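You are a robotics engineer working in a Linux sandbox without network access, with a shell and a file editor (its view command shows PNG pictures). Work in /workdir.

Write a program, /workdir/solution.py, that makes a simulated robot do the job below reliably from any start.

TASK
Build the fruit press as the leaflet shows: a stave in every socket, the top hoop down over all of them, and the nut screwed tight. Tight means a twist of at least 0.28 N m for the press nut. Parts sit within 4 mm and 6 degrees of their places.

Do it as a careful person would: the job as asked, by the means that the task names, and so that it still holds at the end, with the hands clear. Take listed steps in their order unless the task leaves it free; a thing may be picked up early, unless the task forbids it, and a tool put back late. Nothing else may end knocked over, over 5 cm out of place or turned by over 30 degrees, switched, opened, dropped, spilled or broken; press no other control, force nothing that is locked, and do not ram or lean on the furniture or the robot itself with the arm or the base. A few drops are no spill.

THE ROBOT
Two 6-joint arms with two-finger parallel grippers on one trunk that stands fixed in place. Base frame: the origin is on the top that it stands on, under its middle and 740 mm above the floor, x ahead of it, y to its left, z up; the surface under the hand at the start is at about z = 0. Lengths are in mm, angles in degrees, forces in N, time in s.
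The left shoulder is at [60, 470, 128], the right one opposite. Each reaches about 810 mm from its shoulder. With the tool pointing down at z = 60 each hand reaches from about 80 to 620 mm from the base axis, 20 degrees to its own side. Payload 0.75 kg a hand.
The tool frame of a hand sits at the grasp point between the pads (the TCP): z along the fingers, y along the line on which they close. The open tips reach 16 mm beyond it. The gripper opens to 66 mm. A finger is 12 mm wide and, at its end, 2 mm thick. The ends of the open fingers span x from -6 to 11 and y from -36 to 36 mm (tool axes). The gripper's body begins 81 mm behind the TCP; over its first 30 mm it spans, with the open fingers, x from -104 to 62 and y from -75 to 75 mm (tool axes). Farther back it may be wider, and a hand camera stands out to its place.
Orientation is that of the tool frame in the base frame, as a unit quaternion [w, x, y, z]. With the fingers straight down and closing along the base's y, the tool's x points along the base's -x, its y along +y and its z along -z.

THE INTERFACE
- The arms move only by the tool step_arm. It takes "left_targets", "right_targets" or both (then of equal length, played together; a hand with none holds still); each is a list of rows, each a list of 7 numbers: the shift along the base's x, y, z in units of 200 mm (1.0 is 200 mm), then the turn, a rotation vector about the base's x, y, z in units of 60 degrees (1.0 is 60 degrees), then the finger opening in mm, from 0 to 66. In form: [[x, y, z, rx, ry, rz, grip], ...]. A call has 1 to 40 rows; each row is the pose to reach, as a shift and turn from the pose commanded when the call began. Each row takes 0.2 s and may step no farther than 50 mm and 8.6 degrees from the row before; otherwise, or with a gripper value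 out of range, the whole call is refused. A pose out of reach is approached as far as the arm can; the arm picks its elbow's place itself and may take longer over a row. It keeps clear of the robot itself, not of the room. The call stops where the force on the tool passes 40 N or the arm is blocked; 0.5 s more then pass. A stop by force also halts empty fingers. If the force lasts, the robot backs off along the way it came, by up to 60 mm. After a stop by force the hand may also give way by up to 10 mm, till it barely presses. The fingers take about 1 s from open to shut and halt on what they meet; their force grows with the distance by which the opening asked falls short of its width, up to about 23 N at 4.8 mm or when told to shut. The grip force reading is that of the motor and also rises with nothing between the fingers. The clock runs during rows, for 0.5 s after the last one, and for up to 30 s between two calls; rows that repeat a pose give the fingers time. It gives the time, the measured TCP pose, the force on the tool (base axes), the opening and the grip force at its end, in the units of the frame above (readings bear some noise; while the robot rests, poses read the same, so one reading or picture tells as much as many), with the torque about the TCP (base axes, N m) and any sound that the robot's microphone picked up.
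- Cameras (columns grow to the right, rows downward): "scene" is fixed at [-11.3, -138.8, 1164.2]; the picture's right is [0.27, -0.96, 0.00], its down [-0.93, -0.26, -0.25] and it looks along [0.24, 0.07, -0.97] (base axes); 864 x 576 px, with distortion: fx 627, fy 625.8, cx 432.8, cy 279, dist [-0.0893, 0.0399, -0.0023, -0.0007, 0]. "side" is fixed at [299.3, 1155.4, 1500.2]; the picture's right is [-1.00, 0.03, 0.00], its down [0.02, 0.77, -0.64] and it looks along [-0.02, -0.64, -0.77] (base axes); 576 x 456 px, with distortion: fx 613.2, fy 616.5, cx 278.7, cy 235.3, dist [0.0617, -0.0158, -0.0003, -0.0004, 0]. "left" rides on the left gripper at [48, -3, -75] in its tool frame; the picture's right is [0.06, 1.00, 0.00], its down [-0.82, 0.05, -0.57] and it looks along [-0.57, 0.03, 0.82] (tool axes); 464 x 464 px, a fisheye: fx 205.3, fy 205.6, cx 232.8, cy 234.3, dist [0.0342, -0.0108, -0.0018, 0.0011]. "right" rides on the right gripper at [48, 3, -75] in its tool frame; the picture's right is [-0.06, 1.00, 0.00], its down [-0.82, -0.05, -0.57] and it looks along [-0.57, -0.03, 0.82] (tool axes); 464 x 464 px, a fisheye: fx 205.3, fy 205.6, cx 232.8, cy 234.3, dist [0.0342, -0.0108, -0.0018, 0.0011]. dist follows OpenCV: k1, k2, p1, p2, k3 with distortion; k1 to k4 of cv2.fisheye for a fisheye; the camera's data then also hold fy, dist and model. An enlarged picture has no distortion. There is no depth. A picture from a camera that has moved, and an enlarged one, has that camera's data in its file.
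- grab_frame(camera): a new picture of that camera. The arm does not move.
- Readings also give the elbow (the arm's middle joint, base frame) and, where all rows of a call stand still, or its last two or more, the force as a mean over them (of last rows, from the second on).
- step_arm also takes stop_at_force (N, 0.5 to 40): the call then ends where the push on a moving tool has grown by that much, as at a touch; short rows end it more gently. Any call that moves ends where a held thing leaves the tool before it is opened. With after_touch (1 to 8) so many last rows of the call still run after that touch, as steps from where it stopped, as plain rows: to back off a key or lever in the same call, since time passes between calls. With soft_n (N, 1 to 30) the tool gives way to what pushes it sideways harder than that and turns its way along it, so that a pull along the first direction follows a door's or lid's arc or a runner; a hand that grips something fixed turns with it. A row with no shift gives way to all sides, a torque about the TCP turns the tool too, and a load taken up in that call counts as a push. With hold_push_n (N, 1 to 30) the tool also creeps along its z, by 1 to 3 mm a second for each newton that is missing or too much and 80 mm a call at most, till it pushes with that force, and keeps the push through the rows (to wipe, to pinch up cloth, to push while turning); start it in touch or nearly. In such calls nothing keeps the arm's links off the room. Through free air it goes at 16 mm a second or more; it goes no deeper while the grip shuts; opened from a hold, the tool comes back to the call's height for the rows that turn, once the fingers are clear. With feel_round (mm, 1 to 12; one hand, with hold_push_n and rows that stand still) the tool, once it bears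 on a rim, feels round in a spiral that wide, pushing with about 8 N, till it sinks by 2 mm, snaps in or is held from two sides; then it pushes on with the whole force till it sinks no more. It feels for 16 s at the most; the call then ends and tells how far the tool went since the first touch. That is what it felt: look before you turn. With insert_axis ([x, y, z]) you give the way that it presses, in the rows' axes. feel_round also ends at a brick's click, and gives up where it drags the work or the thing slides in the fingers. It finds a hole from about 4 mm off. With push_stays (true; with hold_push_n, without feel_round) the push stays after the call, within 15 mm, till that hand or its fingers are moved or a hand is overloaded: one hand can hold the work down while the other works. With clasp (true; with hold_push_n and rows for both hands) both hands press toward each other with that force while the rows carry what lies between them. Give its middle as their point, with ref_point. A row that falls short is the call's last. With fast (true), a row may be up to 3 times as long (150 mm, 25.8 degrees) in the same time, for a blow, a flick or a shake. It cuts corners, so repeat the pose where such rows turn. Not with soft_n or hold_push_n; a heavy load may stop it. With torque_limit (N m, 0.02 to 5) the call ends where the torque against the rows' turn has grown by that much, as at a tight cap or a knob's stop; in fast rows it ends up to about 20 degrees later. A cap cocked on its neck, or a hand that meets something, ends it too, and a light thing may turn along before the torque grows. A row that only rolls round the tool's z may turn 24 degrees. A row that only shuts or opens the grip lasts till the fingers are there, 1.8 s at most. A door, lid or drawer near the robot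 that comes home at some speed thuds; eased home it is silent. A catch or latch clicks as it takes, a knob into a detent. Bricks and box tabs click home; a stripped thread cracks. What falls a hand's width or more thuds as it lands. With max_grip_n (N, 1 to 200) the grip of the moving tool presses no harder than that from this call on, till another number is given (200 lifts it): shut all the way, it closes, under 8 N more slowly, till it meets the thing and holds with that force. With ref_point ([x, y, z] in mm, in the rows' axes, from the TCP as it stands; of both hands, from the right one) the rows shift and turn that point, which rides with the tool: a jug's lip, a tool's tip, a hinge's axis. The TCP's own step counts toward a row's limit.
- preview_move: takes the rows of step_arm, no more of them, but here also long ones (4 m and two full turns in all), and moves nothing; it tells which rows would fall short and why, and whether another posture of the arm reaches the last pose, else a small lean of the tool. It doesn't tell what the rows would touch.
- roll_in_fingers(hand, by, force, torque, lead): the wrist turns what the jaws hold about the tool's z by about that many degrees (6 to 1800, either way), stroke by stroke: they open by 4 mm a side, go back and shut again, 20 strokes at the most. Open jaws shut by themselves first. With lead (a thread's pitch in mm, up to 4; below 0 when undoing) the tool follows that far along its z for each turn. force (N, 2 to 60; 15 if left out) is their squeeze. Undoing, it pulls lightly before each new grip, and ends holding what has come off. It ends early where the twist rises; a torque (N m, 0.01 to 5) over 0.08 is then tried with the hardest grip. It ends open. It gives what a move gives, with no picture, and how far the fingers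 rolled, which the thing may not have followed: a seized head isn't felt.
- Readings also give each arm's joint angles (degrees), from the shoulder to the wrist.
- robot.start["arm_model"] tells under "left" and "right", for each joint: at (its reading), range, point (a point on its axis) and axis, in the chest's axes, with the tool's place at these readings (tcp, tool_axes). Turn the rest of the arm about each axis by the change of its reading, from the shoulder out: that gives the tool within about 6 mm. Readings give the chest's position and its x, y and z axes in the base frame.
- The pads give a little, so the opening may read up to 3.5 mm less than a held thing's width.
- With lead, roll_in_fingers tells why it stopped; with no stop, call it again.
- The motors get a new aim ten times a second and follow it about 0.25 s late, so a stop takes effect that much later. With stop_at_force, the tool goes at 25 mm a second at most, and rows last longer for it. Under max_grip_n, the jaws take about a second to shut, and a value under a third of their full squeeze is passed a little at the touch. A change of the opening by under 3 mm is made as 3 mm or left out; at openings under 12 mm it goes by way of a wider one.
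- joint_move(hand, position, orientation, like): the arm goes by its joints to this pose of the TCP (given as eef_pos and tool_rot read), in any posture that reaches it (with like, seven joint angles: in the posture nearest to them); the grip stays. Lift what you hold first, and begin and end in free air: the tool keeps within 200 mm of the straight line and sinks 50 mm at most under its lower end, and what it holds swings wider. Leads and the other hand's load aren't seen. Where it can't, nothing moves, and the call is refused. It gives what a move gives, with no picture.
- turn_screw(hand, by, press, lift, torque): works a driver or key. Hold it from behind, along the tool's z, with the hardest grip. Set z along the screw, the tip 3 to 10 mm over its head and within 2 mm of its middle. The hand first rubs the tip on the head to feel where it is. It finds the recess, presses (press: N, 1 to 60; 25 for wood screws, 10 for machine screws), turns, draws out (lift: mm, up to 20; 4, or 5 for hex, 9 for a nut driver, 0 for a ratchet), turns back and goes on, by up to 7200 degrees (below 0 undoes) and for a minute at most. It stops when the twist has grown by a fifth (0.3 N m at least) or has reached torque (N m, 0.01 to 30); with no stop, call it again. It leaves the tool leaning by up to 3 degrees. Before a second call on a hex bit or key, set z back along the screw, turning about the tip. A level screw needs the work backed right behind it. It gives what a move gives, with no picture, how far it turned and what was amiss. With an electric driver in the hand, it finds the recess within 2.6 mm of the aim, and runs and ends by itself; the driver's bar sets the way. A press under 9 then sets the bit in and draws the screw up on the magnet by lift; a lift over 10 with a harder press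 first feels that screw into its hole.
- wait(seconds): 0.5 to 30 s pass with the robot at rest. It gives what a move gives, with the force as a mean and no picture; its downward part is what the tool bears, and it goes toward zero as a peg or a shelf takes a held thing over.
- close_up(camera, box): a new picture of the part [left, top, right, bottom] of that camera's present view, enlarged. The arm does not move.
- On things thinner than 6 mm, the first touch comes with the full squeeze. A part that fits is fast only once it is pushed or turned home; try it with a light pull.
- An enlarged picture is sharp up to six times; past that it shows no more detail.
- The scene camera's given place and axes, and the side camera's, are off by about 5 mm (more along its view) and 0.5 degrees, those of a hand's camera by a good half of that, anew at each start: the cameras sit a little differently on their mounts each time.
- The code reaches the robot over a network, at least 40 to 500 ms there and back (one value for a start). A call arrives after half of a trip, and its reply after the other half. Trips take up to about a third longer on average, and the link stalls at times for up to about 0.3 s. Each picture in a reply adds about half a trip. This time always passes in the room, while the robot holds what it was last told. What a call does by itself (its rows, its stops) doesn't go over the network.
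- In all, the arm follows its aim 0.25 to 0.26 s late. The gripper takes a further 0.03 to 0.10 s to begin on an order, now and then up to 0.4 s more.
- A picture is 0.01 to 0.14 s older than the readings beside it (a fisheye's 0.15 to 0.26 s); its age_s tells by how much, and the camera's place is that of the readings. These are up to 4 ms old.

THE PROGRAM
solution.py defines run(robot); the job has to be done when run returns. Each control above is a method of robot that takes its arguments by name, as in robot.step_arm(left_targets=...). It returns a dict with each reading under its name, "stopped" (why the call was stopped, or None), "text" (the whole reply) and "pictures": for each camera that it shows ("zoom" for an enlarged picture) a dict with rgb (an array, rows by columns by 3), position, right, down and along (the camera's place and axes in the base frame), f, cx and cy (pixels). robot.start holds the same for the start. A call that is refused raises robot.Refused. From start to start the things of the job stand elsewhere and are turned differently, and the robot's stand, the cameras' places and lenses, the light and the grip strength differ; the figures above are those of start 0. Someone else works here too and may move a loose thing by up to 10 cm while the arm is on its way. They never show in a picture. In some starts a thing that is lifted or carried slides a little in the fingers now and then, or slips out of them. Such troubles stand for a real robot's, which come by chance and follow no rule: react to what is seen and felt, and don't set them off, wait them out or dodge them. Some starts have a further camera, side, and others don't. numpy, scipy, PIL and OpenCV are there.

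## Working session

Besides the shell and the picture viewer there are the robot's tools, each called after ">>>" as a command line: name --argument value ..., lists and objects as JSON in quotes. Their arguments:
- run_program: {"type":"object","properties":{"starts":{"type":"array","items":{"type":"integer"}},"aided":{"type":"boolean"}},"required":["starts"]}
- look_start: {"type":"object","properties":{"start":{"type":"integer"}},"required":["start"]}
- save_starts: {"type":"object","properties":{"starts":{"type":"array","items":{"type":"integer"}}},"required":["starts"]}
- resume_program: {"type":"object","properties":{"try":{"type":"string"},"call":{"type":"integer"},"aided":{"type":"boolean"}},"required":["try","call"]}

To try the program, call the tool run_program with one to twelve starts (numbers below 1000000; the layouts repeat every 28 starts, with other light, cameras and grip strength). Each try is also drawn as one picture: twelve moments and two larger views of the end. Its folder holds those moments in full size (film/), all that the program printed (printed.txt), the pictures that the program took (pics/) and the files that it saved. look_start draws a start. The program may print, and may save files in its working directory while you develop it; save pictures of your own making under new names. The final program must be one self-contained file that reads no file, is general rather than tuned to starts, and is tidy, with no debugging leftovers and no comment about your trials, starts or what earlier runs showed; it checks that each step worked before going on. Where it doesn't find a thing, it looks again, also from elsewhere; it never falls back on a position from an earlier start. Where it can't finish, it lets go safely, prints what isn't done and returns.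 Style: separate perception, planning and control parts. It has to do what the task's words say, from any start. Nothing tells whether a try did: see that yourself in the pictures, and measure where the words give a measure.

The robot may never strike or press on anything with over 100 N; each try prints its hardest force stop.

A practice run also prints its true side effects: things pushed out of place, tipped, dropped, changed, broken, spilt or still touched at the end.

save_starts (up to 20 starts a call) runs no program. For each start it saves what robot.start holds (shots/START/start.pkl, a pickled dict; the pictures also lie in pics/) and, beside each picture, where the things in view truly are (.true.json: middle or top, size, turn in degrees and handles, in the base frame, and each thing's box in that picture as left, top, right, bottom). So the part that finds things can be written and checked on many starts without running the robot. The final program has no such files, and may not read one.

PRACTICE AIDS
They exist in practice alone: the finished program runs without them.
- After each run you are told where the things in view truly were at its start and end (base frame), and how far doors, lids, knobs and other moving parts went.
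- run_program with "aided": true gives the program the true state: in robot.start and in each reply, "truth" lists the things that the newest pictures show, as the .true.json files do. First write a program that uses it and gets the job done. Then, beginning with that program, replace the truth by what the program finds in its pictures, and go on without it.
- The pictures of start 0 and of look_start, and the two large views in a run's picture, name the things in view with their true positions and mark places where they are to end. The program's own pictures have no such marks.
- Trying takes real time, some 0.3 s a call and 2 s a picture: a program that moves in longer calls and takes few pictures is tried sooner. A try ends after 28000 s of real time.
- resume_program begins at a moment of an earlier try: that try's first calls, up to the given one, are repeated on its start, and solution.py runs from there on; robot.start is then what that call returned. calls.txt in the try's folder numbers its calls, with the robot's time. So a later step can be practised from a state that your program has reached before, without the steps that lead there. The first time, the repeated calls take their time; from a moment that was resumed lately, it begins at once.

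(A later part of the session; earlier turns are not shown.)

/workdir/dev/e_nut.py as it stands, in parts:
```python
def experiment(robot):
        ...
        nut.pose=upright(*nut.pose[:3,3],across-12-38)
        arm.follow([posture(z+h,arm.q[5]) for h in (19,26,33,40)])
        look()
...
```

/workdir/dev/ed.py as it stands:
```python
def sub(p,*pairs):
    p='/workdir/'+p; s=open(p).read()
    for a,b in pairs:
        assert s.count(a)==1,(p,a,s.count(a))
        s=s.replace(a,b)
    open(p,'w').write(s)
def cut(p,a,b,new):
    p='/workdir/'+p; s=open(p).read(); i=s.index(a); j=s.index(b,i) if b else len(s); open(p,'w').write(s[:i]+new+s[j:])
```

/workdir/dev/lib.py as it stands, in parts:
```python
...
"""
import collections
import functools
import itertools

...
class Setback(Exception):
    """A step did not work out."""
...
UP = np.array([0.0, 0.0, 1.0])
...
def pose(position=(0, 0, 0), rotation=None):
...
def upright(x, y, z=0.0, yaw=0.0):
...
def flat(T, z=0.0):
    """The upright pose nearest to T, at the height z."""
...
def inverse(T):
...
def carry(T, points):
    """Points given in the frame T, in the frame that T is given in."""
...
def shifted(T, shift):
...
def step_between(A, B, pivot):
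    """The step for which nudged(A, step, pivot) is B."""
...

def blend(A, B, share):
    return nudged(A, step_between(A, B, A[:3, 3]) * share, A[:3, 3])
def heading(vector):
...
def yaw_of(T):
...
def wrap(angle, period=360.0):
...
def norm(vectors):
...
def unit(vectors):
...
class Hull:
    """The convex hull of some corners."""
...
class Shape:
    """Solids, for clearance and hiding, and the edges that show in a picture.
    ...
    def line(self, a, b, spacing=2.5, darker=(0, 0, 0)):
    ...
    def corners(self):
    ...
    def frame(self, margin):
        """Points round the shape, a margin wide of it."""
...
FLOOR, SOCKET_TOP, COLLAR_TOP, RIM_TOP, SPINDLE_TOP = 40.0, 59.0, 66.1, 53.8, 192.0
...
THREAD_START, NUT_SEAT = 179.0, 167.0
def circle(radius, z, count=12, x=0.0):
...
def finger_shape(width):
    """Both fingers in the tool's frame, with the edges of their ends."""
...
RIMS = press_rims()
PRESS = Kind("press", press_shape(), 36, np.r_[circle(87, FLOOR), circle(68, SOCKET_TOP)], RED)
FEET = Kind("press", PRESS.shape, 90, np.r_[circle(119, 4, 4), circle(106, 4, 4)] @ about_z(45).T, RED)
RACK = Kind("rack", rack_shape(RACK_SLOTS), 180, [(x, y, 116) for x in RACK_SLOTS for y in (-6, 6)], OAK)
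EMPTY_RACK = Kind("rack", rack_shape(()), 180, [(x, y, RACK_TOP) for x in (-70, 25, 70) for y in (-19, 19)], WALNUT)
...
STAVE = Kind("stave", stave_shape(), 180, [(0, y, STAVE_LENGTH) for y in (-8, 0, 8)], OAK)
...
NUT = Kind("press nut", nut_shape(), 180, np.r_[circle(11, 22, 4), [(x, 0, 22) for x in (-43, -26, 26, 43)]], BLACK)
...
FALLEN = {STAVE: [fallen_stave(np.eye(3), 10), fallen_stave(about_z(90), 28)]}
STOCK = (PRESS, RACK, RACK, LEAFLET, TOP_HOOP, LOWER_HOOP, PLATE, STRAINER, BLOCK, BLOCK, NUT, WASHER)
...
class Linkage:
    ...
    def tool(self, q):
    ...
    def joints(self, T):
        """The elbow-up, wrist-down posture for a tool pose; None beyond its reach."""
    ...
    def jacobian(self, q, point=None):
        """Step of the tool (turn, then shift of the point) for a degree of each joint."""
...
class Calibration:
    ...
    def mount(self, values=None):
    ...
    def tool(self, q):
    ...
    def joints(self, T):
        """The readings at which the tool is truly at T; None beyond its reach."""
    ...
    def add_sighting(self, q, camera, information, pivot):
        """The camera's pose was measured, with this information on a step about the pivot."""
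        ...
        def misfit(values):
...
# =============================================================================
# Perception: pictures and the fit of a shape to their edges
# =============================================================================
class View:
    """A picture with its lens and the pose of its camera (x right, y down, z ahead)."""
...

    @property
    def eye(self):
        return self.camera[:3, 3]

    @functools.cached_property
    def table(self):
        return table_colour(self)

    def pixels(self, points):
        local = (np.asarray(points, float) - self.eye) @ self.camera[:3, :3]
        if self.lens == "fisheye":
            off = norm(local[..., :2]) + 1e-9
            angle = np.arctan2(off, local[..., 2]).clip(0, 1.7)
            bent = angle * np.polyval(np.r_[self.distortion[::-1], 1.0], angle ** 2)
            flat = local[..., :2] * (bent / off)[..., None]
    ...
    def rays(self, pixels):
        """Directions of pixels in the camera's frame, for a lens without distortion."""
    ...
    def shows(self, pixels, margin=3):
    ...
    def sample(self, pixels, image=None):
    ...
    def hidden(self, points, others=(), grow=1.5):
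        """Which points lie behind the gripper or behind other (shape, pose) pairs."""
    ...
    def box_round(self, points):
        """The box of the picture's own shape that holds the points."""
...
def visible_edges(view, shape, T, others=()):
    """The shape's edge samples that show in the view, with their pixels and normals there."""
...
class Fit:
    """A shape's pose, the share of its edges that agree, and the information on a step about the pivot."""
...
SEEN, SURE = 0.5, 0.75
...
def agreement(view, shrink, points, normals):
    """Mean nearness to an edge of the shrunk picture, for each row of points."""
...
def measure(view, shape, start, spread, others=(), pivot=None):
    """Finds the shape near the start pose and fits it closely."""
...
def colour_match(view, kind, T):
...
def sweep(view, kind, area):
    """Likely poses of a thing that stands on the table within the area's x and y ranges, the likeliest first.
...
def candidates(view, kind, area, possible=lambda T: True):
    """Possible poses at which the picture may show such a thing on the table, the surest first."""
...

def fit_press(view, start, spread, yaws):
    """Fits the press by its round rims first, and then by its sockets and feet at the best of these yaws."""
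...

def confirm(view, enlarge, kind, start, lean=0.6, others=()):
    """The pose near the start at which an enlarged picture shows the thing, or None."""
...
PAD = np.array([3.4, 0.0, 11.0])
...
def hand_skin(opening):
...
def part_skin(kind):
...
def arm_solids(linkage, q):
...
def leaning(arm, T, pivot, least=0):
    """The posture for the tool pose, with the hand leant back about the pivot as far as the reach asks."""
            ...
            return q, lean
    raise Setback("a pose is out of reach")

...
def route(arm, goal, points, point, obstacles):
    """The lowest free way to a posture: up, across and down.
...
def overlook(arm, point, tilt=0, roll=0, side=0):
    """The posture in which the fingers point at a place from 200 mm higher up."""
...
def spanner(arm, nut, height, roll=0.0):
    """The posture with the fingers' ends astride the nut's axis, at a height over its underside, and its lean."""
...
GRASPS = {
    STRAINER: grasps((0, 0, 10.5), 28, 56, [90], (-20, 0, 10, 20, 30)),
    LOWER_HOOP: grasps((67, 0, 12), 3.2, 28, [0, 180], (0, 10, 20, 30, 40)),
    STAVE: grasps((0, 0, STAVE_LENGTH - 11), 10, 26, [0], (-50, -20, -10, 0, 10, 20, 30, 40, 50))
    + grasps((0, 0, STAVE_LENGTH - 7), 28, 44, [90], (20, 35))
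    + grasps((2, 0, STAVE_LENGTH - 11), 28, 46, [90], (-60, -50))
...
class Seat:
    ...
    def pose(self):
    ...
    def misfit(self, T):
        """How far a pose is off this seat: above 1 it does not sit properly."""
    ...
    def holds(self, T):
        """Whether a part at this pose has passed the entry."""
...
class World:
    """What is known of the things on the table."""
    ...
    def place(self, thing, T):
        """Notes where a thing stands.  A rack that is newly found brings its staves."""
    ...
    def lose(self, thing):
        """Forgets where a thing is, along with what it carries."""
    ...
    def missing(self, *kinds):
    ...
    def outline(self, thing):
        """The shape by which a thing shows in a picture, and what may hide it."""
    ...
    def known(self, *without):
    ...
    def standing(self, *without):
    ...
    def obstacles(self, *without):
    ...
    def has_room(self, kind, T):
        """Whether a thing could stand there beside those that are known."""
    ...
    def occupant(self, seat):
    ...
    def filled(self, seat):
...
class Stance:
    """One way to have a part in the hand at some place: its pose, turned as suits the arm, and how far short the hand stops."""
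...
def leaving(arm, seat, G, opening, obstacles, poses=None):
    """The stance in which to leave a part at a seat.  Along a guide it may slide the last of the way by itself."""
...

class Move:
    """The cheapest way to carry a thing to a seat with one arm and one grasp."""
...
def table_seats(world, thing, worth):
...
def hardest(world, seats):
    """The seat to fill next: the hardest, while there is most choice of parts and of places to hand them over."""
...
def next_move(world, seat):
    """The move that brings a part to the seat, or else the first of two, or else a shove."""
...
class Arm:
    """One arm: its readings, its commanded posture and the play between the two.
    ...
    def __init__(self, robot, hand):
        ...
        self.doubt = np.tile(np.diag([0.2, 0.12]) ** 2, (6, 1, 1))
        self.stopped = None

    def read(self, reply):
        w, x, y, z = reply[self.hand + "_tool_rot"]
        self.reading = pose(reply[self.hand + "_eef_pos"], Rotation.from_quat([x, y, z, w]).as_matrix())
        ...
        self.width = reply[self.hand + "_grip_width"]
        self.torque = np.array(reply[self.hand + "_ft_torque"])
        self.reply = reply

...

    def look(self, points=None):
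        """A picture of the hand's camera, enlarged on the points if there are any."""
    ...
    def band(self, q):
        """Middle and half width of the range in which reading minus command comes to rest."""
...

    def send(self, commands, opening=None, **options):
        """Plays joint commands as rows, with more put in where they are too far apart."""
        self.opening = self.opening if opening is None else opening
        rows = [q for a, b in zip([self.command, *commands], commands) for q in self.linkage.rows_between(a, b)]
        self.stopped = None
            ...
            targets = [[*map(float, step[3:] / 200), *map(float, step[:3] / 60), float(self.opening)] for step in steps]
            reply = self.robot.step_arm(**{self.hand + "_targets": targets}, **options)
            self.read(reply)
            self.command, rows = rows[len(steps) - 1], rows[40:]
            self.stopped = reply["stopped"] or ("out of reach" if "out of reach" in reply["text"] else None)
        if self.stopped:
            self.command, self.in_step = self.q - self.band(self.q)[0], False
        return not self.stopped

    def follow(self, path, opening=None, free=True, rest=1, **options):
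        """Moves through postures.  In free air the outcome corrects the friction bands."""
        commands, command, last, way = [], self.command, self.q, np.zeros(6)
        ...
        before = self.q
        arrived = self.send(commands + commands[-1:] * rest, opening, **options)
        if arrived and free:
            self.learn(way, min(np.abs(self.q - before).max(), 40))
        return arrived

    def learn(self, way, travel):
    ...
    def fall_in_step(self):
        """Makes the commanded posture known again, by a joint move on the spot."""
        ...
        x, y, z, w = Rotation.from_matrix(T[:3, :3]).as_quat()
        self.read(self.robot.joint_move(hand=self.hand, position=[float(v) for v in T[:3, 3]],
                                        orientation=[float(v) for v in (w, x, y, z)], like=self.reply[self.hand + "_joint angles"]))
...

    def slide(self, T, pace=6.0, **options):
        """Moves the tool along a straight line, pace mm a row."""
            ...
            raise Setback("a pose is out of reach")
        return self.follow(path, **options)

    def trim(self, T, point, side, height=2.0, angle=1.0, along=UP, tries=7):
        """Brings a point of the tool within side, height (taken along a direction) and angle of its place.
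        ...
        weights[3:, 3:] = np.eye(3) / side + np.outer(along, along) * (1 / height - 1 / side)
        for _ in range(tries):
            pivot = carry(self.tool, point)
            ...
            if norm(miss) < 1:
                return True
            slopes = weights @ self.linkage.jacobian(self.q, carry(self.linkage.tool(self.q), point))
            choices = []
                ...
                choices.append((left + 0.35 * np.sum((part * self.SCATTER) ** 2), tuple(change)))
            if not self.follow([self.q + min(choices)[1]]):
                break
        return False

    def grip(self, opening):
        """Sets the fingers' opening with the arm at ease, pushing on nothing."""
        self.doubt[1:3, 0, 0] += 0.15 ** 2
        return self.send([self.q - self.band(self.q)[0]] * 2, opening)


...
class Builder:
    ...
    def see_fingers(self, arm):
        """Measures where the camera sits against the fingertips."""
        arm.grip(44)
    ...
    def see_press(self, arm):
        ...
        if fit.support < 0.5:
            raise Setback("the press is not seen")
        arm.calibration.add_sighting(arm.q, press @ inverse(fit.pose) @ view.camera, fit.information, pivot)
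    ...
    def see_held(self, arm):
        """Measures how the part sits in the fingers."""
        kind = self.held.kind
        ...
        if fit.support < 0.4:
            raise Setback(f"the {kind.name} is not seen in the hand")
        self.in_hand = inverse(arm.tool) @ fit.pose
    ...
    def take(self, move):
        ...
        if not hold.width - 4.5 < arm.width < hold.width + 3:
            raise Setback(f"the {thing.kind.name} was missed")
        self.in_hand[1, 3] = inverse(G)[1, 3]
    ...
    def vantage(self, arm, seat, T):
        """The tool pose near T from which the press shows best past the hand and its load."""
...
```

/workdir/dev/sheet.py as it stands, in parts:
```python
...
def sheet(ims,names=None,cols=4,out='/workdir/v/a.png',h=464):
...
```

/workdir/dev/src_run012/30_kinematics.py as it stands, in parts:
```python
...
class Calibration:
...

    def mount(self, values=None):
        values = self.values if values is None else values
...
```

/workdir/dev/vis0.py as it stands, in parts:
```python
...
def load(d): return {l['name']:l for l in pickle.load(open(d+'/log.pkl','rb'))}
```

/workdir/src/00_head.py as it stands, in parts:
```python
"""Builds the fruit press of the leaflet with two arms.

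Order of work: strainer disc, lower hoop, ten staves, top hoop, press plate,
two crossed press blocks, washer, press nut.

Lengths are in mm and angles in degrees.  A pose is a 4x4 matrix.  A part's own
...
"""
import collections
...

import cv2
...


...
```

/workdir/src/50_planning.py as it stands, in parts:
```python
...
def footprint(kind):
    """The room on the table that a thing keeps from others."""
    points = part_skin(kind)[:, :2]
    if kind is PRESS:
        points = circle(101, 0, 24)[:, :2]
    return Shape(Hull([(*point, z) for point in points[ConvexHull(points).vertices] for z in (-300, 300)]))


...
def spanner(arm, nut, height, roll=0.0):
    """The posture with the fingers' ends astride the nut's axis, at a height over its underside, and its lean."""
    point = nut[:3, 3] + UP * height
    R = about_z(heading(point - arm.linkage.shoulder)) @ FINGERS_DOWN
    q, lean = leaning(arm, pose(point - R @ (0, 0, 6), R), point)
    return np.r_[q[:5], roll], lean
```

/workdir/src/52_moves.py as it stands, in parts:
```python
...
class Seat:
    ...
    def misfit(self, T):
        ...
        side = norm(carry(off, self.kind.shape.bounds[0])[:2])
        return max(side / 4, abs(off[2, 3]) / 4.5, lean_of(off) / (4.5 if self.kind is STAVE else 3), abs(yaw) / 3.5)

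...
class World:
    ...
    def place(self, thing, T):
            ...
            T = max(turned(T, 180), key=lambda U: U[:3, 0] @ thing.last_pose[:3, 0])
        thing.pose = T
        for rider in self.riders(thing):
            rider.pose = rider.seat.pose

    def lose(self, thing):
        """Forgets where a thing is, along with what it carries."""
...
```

```bash
cd /workdir/dev; python3 - <<'E'
from ed import *
p='src/60_control.py'
sub(p,
("        self.stopped = None\n\n    def read","        self.stopped = None\n        self.load = self.grasp = self.in_hand = None\n\n    def read"),
("        self.torque = np.array(reply[self.hand + \"_ft_torque\"])\n","        self.twist = abs(np.dot(reply[self.hand + \"_ft_torque\"], self.reading[:3, 2]))\n"),
('''    def look(self, points=None):''','''    @property
    def load_pose(self):
        return self.tool @ self.in_hand

    @property
    def burden(self):
        """What it holds, as a list of (shape, pose) pairs."""
        return [(self.load.kind.shape, self.load_pose)] if self.load else []

    def tool_for(self, T, z):
        """The tool pose that has the load over the pose T at the height z."""
        return shifted(T, UP * (z - T[2, 3])) @ inverse(self.in_hand)

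    def look(self, points=None):'''),
("    def follow(self, path, opening=None, free=True, rest=1, **options):\n        \"\"\"Moves through postures.  In free air the outcome corrects the friction bands.\"\"\"",
 "    def follow(self, path, free=True, rest=1):\n        \"\"\"Moves through postures.  In free air the outcome corrects the friction bands, and a stop is a setback.\"\"\""),
("""        arrived = self.send(commands + commands[-1:] * rest, opening, **options)
        if arrived and free:
            self.learn(way, min(np.abs(self.q - before).max(), 40))
        return arrived
""","""        if not self.send(commands + commands[-1:] * rest) and free:
            raise Setback(f"the {self.hand} arm was stopped: {self.stopped}")
        if free:
            self.learn(way, min(np.abs(self.q - before).max(), 40))
"""),
("    def send(self, commands, opening=None, **options):","    def send(self, commands, **options):"),
("        self.opening = self.opening if opening is None else opening\n",""),
("            reply = self.robot.step_arm(**{self.hand + \"_targets\": targets}, **options)\n            self.read(reply)\n",
 "            try:\n                reply = self.robot.step_arm(**{self.hand + \"_targets\": targets}, **options)\n            except self.robot.Refused as refusal:\n                raise Setback(f\"a move was refused: {refusal}\") from refusal\n            self.read(reply)\n"),
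("        return self.follow(path, **options)\n","        self.follow(path, **options)\n"),
("along=UP, tries=7):","along=UP):"),("for _ in range(tries):","for _ in range(5):"),
("                return True\n            slopes","                return\n            slopes"),
("""            if not self.follow([self.q + min(choices)[1]]):
                break
        return False
""","""            self.follow([self.q + min(choices)[1]])
"""),
("        return self.send([self.q - self.band(self.q)[0]] * 2, opening)\n",'''        self.opening = opening
        self.send([self.q - self.band(self.q)[0]] * 2)

    def roll(self, angle, **options):
        """Rolls the tool on by an angle, gently; False if it was stopped."""
        shares = np.linspace(0, 1, int(abs(angle) / 6) + 2)[1:]
        return self.send([self.command + np.eye(6)[5] * angle * share for share in [*shares, 1]], **options)
'''))
cut(p,'        self.read(self.robot.joint_move','    def slide','''        with contextlib.suppress(self.robot.Refused):
            self.read(self.robot.joint_move(hand=self.hand, position=[float(v) for v in T[:3, 3]],
                                            orientation=[float(v) for v in (w, x, y, z)],
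                                            like=self.reply[self.hand + "_joint angles"]))
            self.in_step = True

''')
sub('src/00_head.py',("import collections\n","import collections\nimport contextlib\n"))
E
cat > ../src/65_rig.py <<'E'
# =============================================================================
# Control: getting about and looking
# =============================================================================

PARKED = np.array([0.0, -55.0, 120.0, 0.0, 110.0, 0.0])
TABLE = (-60, 760), (-720, 720)
LOOKOUTS = [np.array([x, y * side, 90.0]) for x, y in ((170, 110), (420, 120), (220, 320), (420, 380), (260, 570))
            for side in (1, -1)]


class Rig:
    """Both arms with their cameras.  One arm works at a time, while the other is folded away."""

    def __init__(self, robot):
        self.robot = robot
        self.arms = [Arm(robot, "left"), Arm(robot, "right")]
        self.world = World(self.arms)

    def other(self, arm):
        return self.arms[arm is self.arms[0]]

    def nearest(self, point):
        return min(self.arms, key=lambda arm: norm(point - arm.linkage.shoulder))

    def go(self, arm, q):
        """Goes to a posture by a free way."""
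        points, point, other = hand_skin(arm.width), PAD, self.other(arm)
        if arm.load:
            points, point = np.r_[points, carry(arm.in_hand, part_skin(arm.load.kind))], arm.in_hand[:3, 3]
        arm.follow(route(arm, q, points, point, self.world.obstacles() + arm_solids(other.linkage, other.q)), rest=2)
        if not arm.in_step:
            arm.fall_in_step()

    def park(self, arm):
        if np.abs(arm.q - PARKED).max() > 5:
            self.go(arm, PARKED)

    def travel(self, arm, q):
        self.park(self.other(arm))
        self.go(arm, q)

    def hover(self, arm, T, point):
        """Travels to a tool pose, leaning back about a point of the tool if the reach asks for it."""
        self.travel(arm, leaning(arm, T, carry(T, point))[0])

    def see_fingers(self, arm):
        """Measures where the camera sits against the fingertips."""
        arm.grip(44)
        view = arm.look(carry(arm.tool, [(3, -30, 16), (3, 30, 16), (15, -40, -15), (15, 40, -15)]))
        view.screens = []
        fit = measure(view, finger_shape(arm.width), arm.tool, (0.4, 0.4, 0.4, 3, 3, 3), pivot=carry(arm.tool, (0, 0, 16)))
        if fit.support > SEEN:
            arm.calibration.seat = inverse(fit.pose) @ view.camera
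        arm.grip(66)

    def see_press(self, arm):
        """Takes the arm's bearings from the press, if it is seen."""
        press, view = self.world.press, arm.look()
        pivot, fit = carry(press.pose, (0, 0, 60)), Fit(press.pose)
        if len(arm.calibration.sightings) > 3:
            fit = measure(view, PRESS.shape, press.pose, (1, 1, 1, 4, 4, 3), self.world.standing(press) + arm.burden, pivot)
        if fit.support < SURE:
            fit = max(fit, seek_press(view, press.pose, self.world.standing(press) + arm.burden), key=lambda fit: fit.support)
        if fit.support > SEEN:
            arm.calibration.add_sighting(arm.q, press.pose @ inverse(fit.pose) @ view.camera, fit.information, pivot)
        return fit.support > SEEN

    def calibrate(self, arm):
        """Looks at the press from four postures, unless that has been done."""
        if len(arm.calibration.sightings) > 3:
            return
        self.see_fingers(arm)
        for tilt, roll, side in ((15, 0, 0), (20, 80, 12), (35, -10, 0), (15, -80, -12), (25, 40, -8), (5, -40, 8), (0, 0, 0)):
            self.travel(arm, overlook(arm, carry(self.world.press.pose, (0, 0, 50)), tilt, roll, side))
            if self.see_press(arm) and len(arm.calibration.sightings) > 3:
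                return
        raise Setback(f"the {arm.hand} hand's camera does not see the press")

    def see(self, arm, shape, starts, spread, others=(), pivot=None):
        """The pose of a shape near one of the starts, or None.  In doubt it looks again, three times as widely."""
        best = Fit(None)
        for spread in (np.array(spread), 3 * np.array(spread)):
            view = arm.look(carry(starts[0], shape.frame(2 * spread[3])))
            for start in starts:
                best = max(best, measure(view, shape, start, spread, others, pivot), key=lambda fit: fit.support)
                if best.support > SURE:
                    return best.pose
        return best.pose if best.support > SEEN else None

    def see_load(self, arm):
        """Measures how the part sits in the fingers."""
        kind = arm.load.kind
        T = self.see(arm, kind.shape, [arm.load_pose], kind.spread(3, 2, 1.5, 1.5), pivot=carry(arm.tool, PAD))
        if T is None:
            raise Setback(f"the {kind.name} is not seen in the hand")
        arm.in_hand = inverse(arm.tool) @ T

    def locate(self, arm, thing, lean, side, height=3.0):
        """Measures a thing's pose anew; one that is not near its place any more is lost."""
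        shape, others = self.world.outline(thing)
        T = self.see(arm, shape, [thing.pose], thing.kind.spread(lean, max(1.5, side / 2), side, height), others + arm.burden)
        if T is None:
            self.world.lose(thing)
            raise Setback(f"the {thing.kind.name} is not where it should be")
        self.world.place(thing, T)

    def scene(self):
        """The scene camera's view with both arms folded away, and a way to enlarge a part of it."""
        def enlarge(points):
            return View(self.robot.close_up(camera="scene", box=view.box_round(points))["pictures"]["zoom"])

        for arm in self.arms:
            self.park(arm)
        view = View(self.robot.grab_frame(camera="scene")["pictures"]["scene"])
        return view, enlarge

    def lookouts(self, near):
        """Views of the table with the area that each covers: the scene camera's, then the hands', the nearest first."""
        yield *self.scene(), TABLE
        for point in sorted(LOOKOUTS, key=lambda point: norm(point - near)):
            arm = self.nearest(point)
            if self.world.press.pose is not None:
                self.calibrate(arm)
            self.travel(arm, overlook(arm, point))
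            arm.grip(66)
            yield arm.look(), arm.look, [(max(low, value - 270), min(high, value + 270)) for value, (low, high) in zip(point, TABLE)]

    def spot(self, thing, view, enlarge, area):
        """Looks for a thing in one view: at the free seats if it may have slipped into one, and on the table."""
        world = self.world
        for seat in world.vacant(thing.kind) if thing.handled else ():
            if norm((seat.pose - thing.last_pose)[:2, 3]) < 120:
                T = confirm(view, enlarge, thing.kind, seat.pose, 1.5, world.standing())
                if T is not None and seat.holds(shifted(T, UP * (seat.pose - T)[2, 3])):
                    thing.pose, thing.seat = seat.pose, seat
                    return
        for kind, rest in FALLEN.get(thing.kind, []) + [(thing.kind, np.eye(4))]:
            for start in candidates(view, kind, area, functools.partial(world.has_room, kind)):
                T = confirm(view, enlarge, kind, start, others=world.standing())
                if T is not None and world.has_room(kind, flat(T)):
                    return world.place(thing, flat(T) @ rest)

    def find(self, things):
        """Looks for things from one lookout after another till all are found."""
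        places = [thing.last_pose[:3, 3] for thing in things if thing.last_pose is not None]
        for lookout in self.lookouts(places[0] if places else np.zeros(3)) if things else ():
            for thing in things:
                if thing.pose is None:
                    self.spot(thing, *lookout)
            if all(thing.pose is not None for thing in things):
                return

    def review(self):
        """Checks that the loose parts still stand where they did, and looks for those that don't."""
        world = self.world
        view, enlarge = self.scene()
        parts = [thing for thing in world.known() if thing.kind in GRASPS and not thing.seat]
        gone = [part for part in parts if confirm(view, enlarge, part.kind, part.pose, others=world.standing(part)) is None]
        for part in gone:
            world.lose(part)
        self.find(gone)
E
cat > ../src/70_job.py <<'E'
# =============================================================================
# Control: taking and leaving parts
# =============================================================================

class Handler(Rig):
    """Carries out moves, and checks each part of them."""

    def approach(self, arm, thing, G, opening):
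        """Brings the tool down to the pose G in a thing's frame."""
        planned = thing.pose @ G
        self.hover(arm, shifted(planned, UP * 50), PAD)
        arm.grip(opening)
        if thing.seat and thing.seat.base.kind is EMPTY_RACK:
            self.locate(arm, thing.seat.base, 0.5, 8)
        self.locate(arm, thing, 1.5 if thing.handled else 0.5, 2.5 if thing.seat else 8)
        if differs(planned, thing.pose @ G, 10, 16):
            raise Setback(f"the {thing.kind.name} has moved")
        arm.slide(shifted(thing.pose @ G, UP * 22), 14, rest=0)
        arm.slide(shifted(thing.pose @ G, UP * 2), 7)
        self.locate(arm, thing, 0.5, 1.5, 1.5)
        if differs(arm.tool, thing.pose @ G, 8, 10):
            raise Setback(f"the fingers did not get down to the {thing.kind.name}")
        arm.trim(thing.pose @ G, PAD, 1.4, 1.5, 2)

    def shove(self, shove):
        arm = shove.arm
        self.approach(arm, shove.thing, shove.G, 0)
        self.world.lose(shove.thing)
        arm.slide(shifted(arm.tool, shove.shift), 4, free=False)
        arm.slide(shifted(arm.tool, UP * 15 - unit(shove.shift) * 8), free=False)
        arm.slide(shifted(arm.tool, UP * 35))

    @staticmethod
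    def is_holding(arm):
        return -4.5 < arm.width - arm.grasp.width < 3.5

    def take(self, move):
        arm, thing, grasp = move.arm, move.thing, move.grasp
        turn_over = inverse(thing.pose) @ move.take.pose
        self.approach(arm, thing, turn_over @ grasp.tool, grasp.gape)
        arm.grasp, arm.in_hand = grasp, inverse(arm.tool) @ thing.pose @ turn_over
        arm.in_hand[1, 3] -= carry(arm.in_hand, carry(grasp.tool, PAD))[1]
        arm.grip(0)
        thing.handled = True
        if not self.is_holding(arm):
            arm.grip(grasp.gape)
            raise Setback(f"the {thing.kind.name} was missed")
        self.world.lose(thing)
        arm.load = thing
        arm.slide(shifted(arm.tool, UP * 32), 6)
        self.see_load(arm)

    def stance_as_held(self, arm, seat, T):
        """The stance for leaving the load at the pose T of a seat, as it now sits in the fingers."""
        stance = leaving(arm, seat, inverse(arm.in_hand), arm.grasp.release, self.world.obstacles(), [T])
        if stance.cost == np.inf:
            raise Setback(f"the {seat.kind.name} has slid in the fingers")
        return stance

    @staticmethod
    def peck(arm, seat, T):
        """Lines the load up just over its entry and lowers it by the shoulder alone, which keeps it in line."""
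        entry, point = T[2, 3] + seat.depth, arm.in_hand[:3, 3]
        q = arm.calibration.joints(arm.tool_for(T, entry))
        if q is None:
            raise Setback("a pose is out of reach")
        way = arm.linkage.jacobian(q, carry(arm.linkage.tool(q), point))[3:, 1]
        down = np.eye(6)[1] / -way[2]
        ready = arm.calibration.tool(q - 6.5 * down)
        arm.slide(ready, free=False)
        arm.trim(ready, point, 0.4 if seat.on_spindle else 0.7, 3, 1.2, unit(way))
        depth = arm.load_pose[2, 3] - max(entry - 11, T[2, 3])
        arm.follow([arm.q + down * depth * share for share in (0.25, 0.5, 0.75, 1)], free=False)
        return seat.depth < 8 or arm.load_pose[2, 3] < entry - 5

    def insert(self, arm, seat, stance):
        """Gets the load past the seat's entry, trying round the place where that is seen.  Gives the stance as it is then."""
        turn_over = inverse(seat.pose) @ stance.pose
        entry = seat.pose[2, 3] + seat.depth
        for ring in np.array([1, -1, 1.6]) * (1.3 if seat.on_spindle else 2.0):
            if seat.on_spindle:
                above = vantage(self.world, arm, arm.tool_for(seat.pose @ turn_over, entry + 26))
            else:
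                above = arm.tool_for(seat.pose @ turn_over, entry + (30 if seat.kind is STAVE else 20))
            self.hover(arm, above, arm.in_hand[:3, 3])
            self.see_load(arm)
            if seat.base is not self.world.press:
                self.locate(arm, seat.base, 0.5, 4)
            elif not self.see_press(arm):
                raise Setback("the press is not seen")
            stance = Stance(stance.cost, seat.pose @ turn_over, stance.drop)
            arm.slide(arm.tool_for(stance.pose, entry + (24 if seat.kind is STAVE else 16)), 15)
            for offset in [np.zeros(3), *circle(ring, 0, 3)]:
                if differs(arm.grasp.tool, inverse(arm.in_hand), 4, 4):
                    stance = self.stance_as_held(arm, seat, stance.pose)
                if self.peck(arm, seat, shifted(stance.pose, offset)):
                    return stance
                arm.slide(shifted(arm.tool, UP * 10), free=False)
                self.see_load(arm)
        raise Setback(f"the {seat.kind.name} does not go in")

    def release(self, arm, T, seat=None):
        """Opens the fingers, takes the part to be at the pose T and lifts the hand off it."""
        thing, arm.load = arm.load, None
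        thing.pose, thing.seat = T, seat
        arm.grip(arm.grasp.release)
        arm.slide(shifted(arm.tool, UP * 24), 6)

    def leave(self, arm, seat, stance):
        """Leaves the load at a seat and sees how it sits."""
        thing = arm.load
        if seat.base:
            stance = self.insert(arm, seat, stance)
        else:
            self.hover(arm, arm.tool_for(stance.pose, 25), arm.in_hand[:3, 3])
        height = stance.pose[2, 3] + (stance.drop or (-1.5 if seat.base else -3))
        arm.slide(arm.tool_for(stance.pose, height), 8, free=False)
        if seat.base and arm.load_pose[2, 3] > height + 12:
            raise Setback(f"the {thing.kind.name} sticks on its way down")
        self.release(arm, stance.pose, seat if seat.base else None)
        self.locate(arm, thing, 1.5, 1.5 if seat.base else 4, 5)

    def put_down(self, arm):
        """Frees the hand of its load: at a spare seat if it can, else on the table, else where it is."""
        thing, world = arm.load, self.world
        arm.grip(0)
        thing.last_pose, place = arm.load_pose, arm.load_pose[:3, 3]
        seats = [seat for seat in world.vacant(STAVE) if thing.kind is STAVE and seat.base is not world.press]
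        seats = sorted(seats, key=lambda seat: norm(seat.pose[:3, 3] - place))
        seats += table_seats(world, thing, lambda spot: -abs(norm((spot - arm.linkage.shoulder)[:2]) - 380) - norm(spot - place) / 3)
        for seat in seats:
            if not arm.load or not self.is_holding(arm):
                break
            stance = leaving(arm, seat, inverse(arm.in_hand), arm.grasp.release, world.obstacles())
            if stance.cost < np.inf:
                with contextlib.suppress(Setback):
                    self.leave(arm, seat, stance)
        if arm.load:
            thing.last_pose, arm.load = arm.load_pose, None
            arm.grip(arm.grasp.release)


# =============================================================================
# Control: the job
# =============================================================================

TIGHT = 0.7


class Builder(Handler):
    """Works through the leaflet's steps."""

    def __init__(self, robot):
        super().__init__(robot)
        self.doubts, self.is_tight = [], False

    def inspect(self, seat):
        """Looks from above at a part that is at a seat, to see whether it sits properly."""
        thing, arm = self.world.occupant(seat), self.nearest(seat.pose[:3, 3])
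        self.travel(arm, overlook(arm, seat.pose[:3, 3] * (1, 1, 0) + UP * 45, 10))
        arm.grip(66)
        self.see_press(arm)
        self.locate(arm, thing, 1.5, 2, 5)
        thing.fitted = seat.misfit(thing.pose) < 1

    def advance(self, seat):
        """Takes the next step toward filling a seat."""
        world = self.world
        self.find(world.missing(seat.kind, *((RACK, EMPTY_RACK) if seat.kind is STAVE else ())))
        if world.occupant(seat):
            self.inspect(seat)
            if world.filled(seat):
                return
        move = next_move(world, seat)
        if isinstance(move, Shove):
            return self.shove(move)
        try:
            self.take(move)
            self.leave(move.arm, move.seat, move.leave)
        except Setback:
            world.mishaps[move.arm, move.grasp] += 1
            raise
        move.thing.fitted = move.seat is seat and seat.misfit(move.thing.pose) < 1

    def recover(self):
        for arm in self.arms:
            if arm.load:
                self.put_down(arm)
        with contextlib.suppress(Setback):
            self.review()

    def fill(self, seat):
        """Fills a seat.  A part that is in but won't sit quite properly is left so, and noted."""
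        for _ in range(9):
            try:
                self.advance(seat)
            except Setback as setback:
                print(f"Trying again: {setback}")
                self.recover()
            if self.world.filled(seat):
                return
        thing = self.world.occupant(seat)
        if not thing or not seat.holds(thing.pose):
            raise Setback(f"the {seat.kind.name} could not be fitted")
        thing.fitted = True
        self.doubts.append(f"a {seat.kind.name} does not seem to sit properly")

    def see_nut(self, arm, nut):
        starts = [nut.pose @ upright(0, 0, 0, yaw) for yaw in (0, 25, -25, 50, -50, 75, -75)]
        T = self.see(arm, NUT.shape, starts, (2, 2, 6, 2, 2, 2), [(PRESS.shape, self.world.press.pose)])
        if T is None:
            raise Setback("the press nut is not seen on the spindle")
        nut.pose = flat(T, T[2, 3])

    def stroke(self, arm, nut):
        """Turns the nut by half a turn, with the open fingers against its wings.  True once it is tight."""
        across = heading(arm.calibration.tool(spanner(arm, nut.pose, 42)[0])[:3, 1])
        roll = wrap(across - yaw_of(nut.pose) - 35, 180) - 35
        arm.follow([spanner(arm, nut.pose, 42, roll)[0]])
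        arm.follow([spanner(arm, nut.pose, height, roll)[0] for height in (34, 26, 19, 13)])
        is_tight = False
        if not arm.roll(110 - arm.q[5], torque_limit=0.15):
            for _ in range(16):
                is_tight = arm.twist > TIGHT
                if is_tight or not arm.roll(2.0):
                    break
        nut.pose = upright(*nut.pose[:3, 3], heading(arm.tool[:3, 1]) - 32)
        arm.roll(arm.q[5] - arm.command[5] - 12)
        arm.follow([spanner(arm, nut.pose, height, arm.q[5])[0] for height in (19, 26, 34, 42)])
        return is_tight

    def tighten(self):
        """Screws the nut down till its twist rises, and sees that it has come down on the washer."""
        world = self.world
        nut = world.occupant(world.steps[-1][0])
        arm = min(self.arms, key=lambda arm: abs(norm((nut.pose[:3, 3] - arm.linkage.shoulder)[:2]) - 400))
        is_ready = is_tight = False
        for _ in range(30):
            try:
                if not is_ready:
                    self.travel(arm, spanner(arm, nut.pose, 42)[0])
                    arm.grip(42)
                    self.see_press(arm)
                self.see_nut(arm, nut)
                if is_tight and nut.pose[2, 3] < NUT_SEAT + 5:
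                    self.is_tight = True
                    return
                is_ready, is_tight = True, self.stroke(arm, nut)
            except Setback as setback:
                print(f"Trying again: {setback}")
                is_ready = False
        raise Setback("the press nut does not come down tight")

    def build(self):
        world = self.world
        self.find(list(world.things))
        if world.press.pose is None:
            raise Setback("the press is not to be seen")
        for arm in self.arms:
            self.calibrate(arm)
        for step in world.steps:
            while seats := [seat for seat in step if not world.filled(seat)]:
                self.fill(hardest(world, seats))
        self.tighten()

    def withdraw(self):
        """Leaves both hands empty and clear of the work."""
        for arm in self.arms:
            if arm.load:
                self.put_down(arm)
        for arm in self.arms * 2:
            with contextlib.suppress(Setback):
                self.park(arm)

    def undone(self):
        vacant = [f"a {seat.kind.name} is not fitted" for step in self.world.steps for seat in step if not self.world.filled(seat)]
        return vacant + self.doubts + ([] if self.is_tight else ["the press nut is not tight"])


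def run(robot):
    builder = Builder(robot)
    try:
        builder.build()
    except Setback as setback:
        print(f"Stopped: {setback}")
    finally:
        builder.withdraw()
    print("\n".join(f"Not done: {item}" for item in builder.undone()) or "The press is built and its nut is tight.")
E
python3 - <<'E'
from ed import *
sub('src/10_geometry.py',('def blend(','''def differs(A, B, angle, distance):
    step = step_between(A, B, A[:3, 3])
    return norm(step[:3]) > angle or norm(step[3:]) > distance


def blend('''))
s=open('/workdir/src/52_moves.py').read()
sub('src/52_moves.py',('class Move:','''def vantage(world, arm, T):
    """The tool pose near T from which the press and the top of its spindle show best past the hand and its load."""
    def worth(U):
        view = arm.fisheye
        view.camera = U @ arm.calibration.mount()
        view.screens = [(finger_shape(arm.width), U), (arm.load.kind.shape, U @ arm.in_hand)]
        top = carry(world.press.pose, circle(9, SPINDLE_TOP))
        clear = (view.shows(view.pixels(top), 15) & ~view.hidden(top)).mean()
        return len(visible_edges(view, PRESS.shape, world.press.pose, world.standing(world.press))[0]) + 600 * clear

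    ahead = unit(T[:3, 0] * (1, 1, 0))
    shifts = [-ahead * a + np.cross(ahead, UP) * b for a in (0, 25, 40, 55) for b in (-50, -25, 0, 25, 50)]
    return shifted(T, max(shifts, key=lambda shift: worth(shifted(T, shift)) - 3 * norm(shift)))


class Move:'''))
cut('src/42_search.py','def fit_press','def confirm','''def fit_press(view, start, spread, yaws, others=()):
    """Fits the press by its round rims first, and then by its sockets and feet at the best of these yaws."""
    def worth(T):
        edges, _, normals = visible_edges(view, PRESS.shape, T, others)
        return agreement(view, 1.5, carry(T, edges[:, 0]), normals) + 0.05 * colour_match(view, FEET, T) if len(edges) else 0

    pivot = carry(start, (0, 0, 60))
    T = measure(view, RIMS, start, (*spread[:2], 0.01, *spread[3:]), others, pivot).pose
    T = max((T @ upright(0, 0, 0, yaw) for yaw in yaws), key=worth)
    return measure(view, PRESS.shape, T, (0.7, 0.7, 1, 1.5, 1.5, 3), others, pivot)


def seek_press(view, T, others):
    """Fits the press when the camera may be some centimetres and degrees off."""
    places = itertools.islice(sweep(view, PRESS, [(value - 70, value + 70) for value in T[:2, 3]]), 1)
    starts = [T] + [upright(*U[:2, 3], 0, yaw_of(T)) for U in places]
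    return max((fit_press(view, start, (3, 3, 0, 8, 8, 10), np.arange(-14, 15, 1.5), others) for start in starts),
               key=lambda fit: fit.support)


''')
E
python3 build.py; python3 -m pyflakes lib.py 2>/dev/null | head
```

```text
(no output)
```

```bash
cd /workdir/dev; python3 - <<'E'
from ed import *
sub('src/52_moves.py',
("""        thing.pose = T
        for rider in self.riders(thing):
            rider.pose = rider.seat.pose
""","""        for rider in self.riders(thing):
            rider.pose = T @ (rider.seat.offset if rider.pose is None else inverse(thing.pose) @ rider.pose)
        thing.pose = T
"""),
("abs(off[2, 3]) / 4.5","off[2, 3] / 4.5"))
sub('src/50_planning.py',
("""    points = part_skin(kind)[:, :2]
    if kind is PRESS:
        points = circle(101, 0, 24)[:, :2]
    return Shape(Hull([(*point, z) for point in points[ConvexHull(points).vertices] for z in (-300, 300)]))
""","""    points = (circle(101, 0, 24) if kind is PRESS else part_skin(kind))[:, :2]
    heights = -15, kind.shape.corners[:, 2].max() + 15
    return Shape(Hull([(*point, z) for point in points[ConvexHull(points).vertices] for z in heights]))
"""))
sub('src/65_rig.py',
('''"""Measures a thing's pose anew; one that is not near its place any more is lost."""''','''"""Measures a thing's pose anew.  One that is not seen is lost, unless it is on the spindle."""'''),
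("""            self.world.lose(thing)
            raise Setback(f"the {thing.kind.name} is not where it should be")
""","""            if not (thing.seat and thing.seat.on_spindle):
                self.world.lose(thing)
            raise Setback(f"the {thing.kind.name} is not seen where it should be")
"""))
p='src/70_job.py'
sub(p,("""        if seat.base and arm.load_pose[2, 3] > height + 12:
""","""        if not self.is_holding(arm):
            raise Setback(f"the {thing.kind.name} has slipped out of the fingers")
        if seat.base and arm.load_pose[2, 3] > height + 12:
"""),
("key=lambda seat: norm(seat.pose[:3, 3] - place))\n","key=lambda seat: norm(seat.pose[:3, 3] - place))[:4]\n"))
cut(p,'    def recover(self):','    def see_nut','''    def persist(self, action, is_done, tries):
        """Repeats an action till it has done its work.  After a setback it frees the hands and looks the table over."""
        for _ in range(tries):
            try:
                action()
            except Setback as setback:
                print(f"Setback: {setback}")
                self.free_hands()
                with contextlib.suppress(Setback):
                    self.review()
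            if is_done():
                return True
        return False

    def fill(self, seat):
        """Fills a seat.  A part that is in but won't sit quite properly is left so, and noted."""
        if not self.persist(lambda: self.advance(seat), lambda: self.world.filled(seat), 9):
            thing = self.world.occupant(seat)
            if not thing or not seat.holds(thing.pose):
                raise Setback(f"the {seat.kind.name} could not be fitted")
            thing.fitted = True
            self.doubts.append(f"a {seat.kind.name} does not seem to sit properly")

''')
cut(p,'    def tighten(self):','    def undone','''    def tighten(self):
        """Screws the nut down till its twist rises, and sees that it has come down on the washer."""
        nut = self.world.occupant(self.world.steps[-1][0])
        arm = self.nearest(nut.pose[:3, 3])
        self.travel(arm, spanner(arm, nut.pose, 42)[0])
        arm.grip(42)
        self.see_press(arm)
        self.see_nut(arm, nut)
        for _ in range(20):
            resists = self.stroke(arm, nut)
            self.see_nut(arm, nut)
            if resists:
                self.is_tight = nut.pose[2, 3] < NUT_SEAT + 5
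                return

    def survey(self):
        self.find(self.world.missing(*STOCK))
        if self.world.press.pose is None:
            raise Setback("the press is not to be seen")
        for arm in self.arms:
            self.calibrate(arm)

    def build(self):
        if not self.persist(self.survey, lambda: all(arm.calibration.is_made for arm in self.arms), 3):
            raise Setback("the arms could not take their bearings")
        for step in self.world.steps:
            while seats := [seat for seat in step if not self.world.filled(seat)]:
                self.fill(hardest(self.world, seats))
        self.persist(self.tighten, lambda: self.is_tight, 4)

    def withdraw(self):
        """Leaves both hands empty and clear of the work."""
        self.free_hands()
        for arm in self.arms * 2:
            with contextlib.suppress(Setback):
                self.park(arm)

''')
sub(p,("""            arm.grip(arm.grasp.release)


# ====""","""            arm.grip(arm.grasp.release)

    def free_hands(self):
        for arm in self.arms:
            if arm.load:
                self.put_down(arm)


# ===="""),
("        is_tight = False\n        if not arm.roll","        resists = False\n        if not arm.roll"),
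("                is_tight = arm.twist > TIGHT\n                if is_tight or","                resists = arm.twist > TIGHT\n                if resists or"),
("        return is_tight\n","        return resists\n"),("True once it is tight.","True if it resists."))
s=open('/workdir/src/70_job.py').read().replace(")[0])[:3, 1])","))[:3, 1])").replace("42, roll)[0]]","42, roll)]").replace("height, roll)[0] for","height, roll) for").replace("arm.q[5])[0] for","arm.q[5]) for").replace("nut.pose, 42)[0])","nut.pose, 42))")
open('/workdir/src/70_job.py','w').write(s)
sub('src/50_planning.py',(", at a height over its underside, and its lean.",", at a height over its underside."),
("""    q, lean = leaning(arm, pose(point - R @ (0, 0, 6), R), point)
    return np.r_[q[:5], roll], lean
""","""    return np.r_[leaning(arm, pose(point - R @ (0, 0, 6), R), point)[0][:5], roll]
"""))
sub('src/30_kinematics.py',("    def mount(self, values=None):","    @property\n    def is_made(self):\n        return len(self.sightings) > 3\n\n    def mount(self, values=None):"))
s=open('/workdir/src/65_rig.py').read().replace("len(arm.calibration.sightings) > 3","arm.calibration.is_made"); open('/workdir/src/65_rig.py','w').write(s)
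E
python3 build.py; grep -n "spanner(" ../src/70_job.py; cat > tsurvey.py <<'E'
from fitgeo import *; import pickle,json,glob,time
def fake_enlarge(view):
    def enlarge(points):
        l,t,r,b=view.box_round(points); k=view.size[0]/(r-l)
        v=View(dict(right=view.camera[:3,0],down=view.camera[:3,1],along=view.camera[:3,2],position=view.eye,rgb=view.image,f=view.focal[0]*k,cx=(view.centre[0]-l)*k,cy=(view.centre[1]-t)*k))
        k=min(k,2.0); v.focal=np.array([view.focal[0]*k]*2); v.centre=(view.centre-(l,t))*k; w,h=int((r-l)*k),int((b-t)*k); v.size=np.array([w,h])
        px=np.stack(np.meshgrid(np.arange(w),np.arange(h)),-1); v.image=view.sample(view.pixels(carry(v.camera,v.rays(px)*100)))
        return v
    return enlarge
class R:
    def __init__(s,st): s.start=st
for s in map(int,sys.argv[1:]):
    st=pickle.load(open('/workdir/shots/%d/start.pkl'%s,'rb')); rig=Rig(R(st)); v=View(st['pictures']['scene']); t0=time.time()
    tr=json.load(open(glob.glob('/workdir/shots/%d/pics/*scene*.true.json'%s)[0]))['things']; line='%2d'%s
    for th in list(rig.world.things):
        rig.spot(th,v,fake_enlarge(v),TABLE)
        if th.pose is None: line+=' MISS:'+th.kind.name; continue
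        m=[t for t in tr if t['name']==(th.kind.name if th.kind is not EMPTY_RACK else 'oak stave')]
        if m:
            d=min(norm(np.array(t['centre'][:2])-th.pose[:2,3]) for t in m)
            if d>14: line+=' WRONG:%s(%.0f)'%(th.kind.name,d)
        else: line+=' %s %s %.0f'%(th.kind.name,th.pose[:2,3].round(),yaw_of(th.pose))
    print(line,'%.0fs'%(time.time()-t0),flush=True)
E
export OMP_NUM_THREADS=1; (timeout 570 python3 tsurvey.py $(seq 0 13) > /tmp/p1.txt 2>&1 &  timeout 570 python3 tsurvey.py $(seq 14 27) > /tmp/p2.txt 2>&1; wait); cat /tmp/p1.txt /tmp/p2.txt
```

```text
224:        across = heading(arm.calibration.tool(spanner(arm, nut.pose, 42))[:3, 1])
226:        arm.follow([spanner(arm, nut.pose, 42, roll)])
227:        arm.follow([spanner(arm, nut.pose, height, roll) for height in (34, 26, 19, 13)])
236:        arm.follow([spanner(arm, nut.pose, height, arm.q[5]) for height in (19, 26, 34, 42)])
243:        self.travel(arm, spanner(arm, nut.pose, 42))
 0 press [312.  24.] -0 leaflet [ 531. -293.] -2 press nut [382. 358.] 3 washer [ 74. 188.] 0 15s
 1 press [311.  22.] -0 leaflet [ 524. -311.] -4 press nut [292. 375.] 130 washer [238. 521.] 0 15s
 2 press [324. -21.] 0 leaflet [ 521. -323.] 1 press nut [128. 343.] 23 washer [ 20. 151.] 0 14s
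 3 press [274. -27.] -0 leaflet [ 497. -358.] -7 MISS:lower hoop press nut [313. 407.] 43 washer [457.  65.] 0 16s
 4 press [333. -13.] 0 WRONG:rack(17) WRONG:rack(17) leaflet [ 520. -373.] -2 WRONG:top hoop(21) WRONG:lower hoop(18) WRONG:press plate(21) WRONG:strainer disc(20) WRONG:press block(20) WRONG:press block(20) press nut [145. 320.] 27 washer [217. 104.] 0 15s
 5 MISS:press leaflet [ 533. -443.] -3 press nut [366. 356.] 29 washer [531. -57.] 0 16s
 6 press [319.  85.] 0 leaflet [ 498. -266.] -1 press nut [286. 545.] 123 washer [507. 323.] 0 14s
 7 press [315. -23.] 0 leaflet [ 594. -399.] 180 MISS:top hoop MISS:lower hoop press nut [104. 271.] 95 washer [440.  77.] 0 15s
 8 press [250. -80.] -0 WRONG:rack(18) WRONG:rack(17) leaflet [ 461. -371.] 1 WRONG:top hoop(19) WRONG:lower hoop(17) WRONG:press plate(17) WRONG:strainer disc(18) WRONG:press block(18) WRONG:press block(20) press nut [ -0. 101.] 16 washer [215. 307.] 0 14s
 9 MISS:press WRONG:rack(22) WRONG:rack(20) leaflet [ 552. -376.] 6 WRONG:top hoop(21) MISS:lower hoop WRONG:press plate(22) WRONG:strainer disc(22) WRONG:press block(21) MISS:press block press nut [130. 212.] 112 washer [211. 140.] 0 18s
10 press [306. -72.] 0 leaflet [ 537. -409.] 0 WRONG:lower hoop(14) MISS:press plate press nut [161. 261.] 92 washer [204.  80.] 0 14s
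11 press [330. -11.] 1 WRONG:rack(16) WRONG:rack(15) leaflet [ 572. -283.] -1 WRONG:top hoop(19) WRONG:lower hoop(15) WRONG:press plate(21) WRONG:strainer disc(16) WRONG:press block(21) WRONG:press block(18) press nut [127. 125.] 124 washer [205. 430.] 0 14s
12 press [310. -19.] -0 leaflet [ 380. -706.] 90 MISS:top hoop press nut [ 17. 202.] 141 washer [94. 32.] -0 15s
13 press [307.  87.] -0 leaflet [ 469. -277.] 7 MISS:lower hoop press nut [ 51. 313.] 135 washer [158. 186.] 0 15s
14 press [324.  30.] 0 leaflet [ 551. -312.] -3 press nut [342. 480.] 127 washer [175. 160.] 0 14s
15 press [320. -56.] 0 leaflet [ 548. -343.] -175 MISS:top hoop WRONG:lower hoop(14) MISS:press plate MISS:press block press nut [484. 190.] 102 washer [ 88. 225.] 0 15s
16 press [310. 149.] -0 WRONG:rack(19) MISS:rack leaflet [ 544. -104.] 0 WRONG:top hoop(16) MISS:lower hoop WRONG:press plate(16) WRONG:strainer disc(17) WRONG:press block(17) WRONG:press block(16) press nut [ 91. 317.] 171 washer [175. 244.] 0 16s
17 press [263. -79.] 0 MISS:leaflet MISS:top hoop MISS:lower hoop press nut [ 46. 298.] 123 washer [395.  73.] 0 16s
18 press [316.  33.] -0 leaflet [ 530. -254.] -2 press nut [264. 389.] 155 washer [165. 145.] 0 15s
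19 press [266.  43.] 0 leaflet [ 469. -213.] 11 press nut [244. 548.] 113 washer [ 78. 306.] -0 14s
20 press [311. -16.] -0 MISS:leaflet press nut [317. 429.] 69 washer [151. 325.] 0 16s
21 press [325.  30.] -0 leaflet [ 538. -360.] -178 MISS:top hoop MISS:lower hoop MISS:press plate press nut [252. 545.] 168 washer [ 55. 109.] 0 16s
22 press [311.  40.] 0 leaflet [ 550. -295.] -6 MISS:lower hoop press nut [171. 361.] 165 washer [286. 470.] 0 14s
23 press [320. -75.] -1 leaflet [ 542. -311.] 4 MISS:top hoop MISS:lower hoop MISS:press plate press nut [275. 292.] 139 washer [405. 114.] 0 16s
24 press [310. 136.] 0 leaflet [ 535. -190.] -2 MISS:lower hoop press nut [186. 664.] 16 washer [177. 436.] 0 16s
25 press [316.  32.] 0 leaflet [ 495. -263.] -3 press nut [140. 110.] 97 washer [ 54. 297.] -0 15s
26 press [312. -79.] -1 MISS:leaflet WRONG:top hoop(14) press nut [168. 275.] 53 washer [265. 274.] 0 15s
27 press [307.  36.] 1 leaflet [ 518. -262.] 2 WRONG:lower hoop(15) press nut [  8. 252.] 130 washer [173. 102.] 0 15s
```

```bash
cd /workdir/dev; cat > t4.py <<'E'
from fitgeo import *; import pickle
ims=[];names=[]
for s in (17,20,26,12,24,16,5,9,7):
    st=pickle.load(open('/workdir/shots/%d/start.pkl'%s,'rb')); P=st['pictures']
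    ims.append(P['scene']['rgb']); names.append(s)
sheet(ims,names,cols=3,h=420)
E
python3 t4.py
```

```text
(no output)
```

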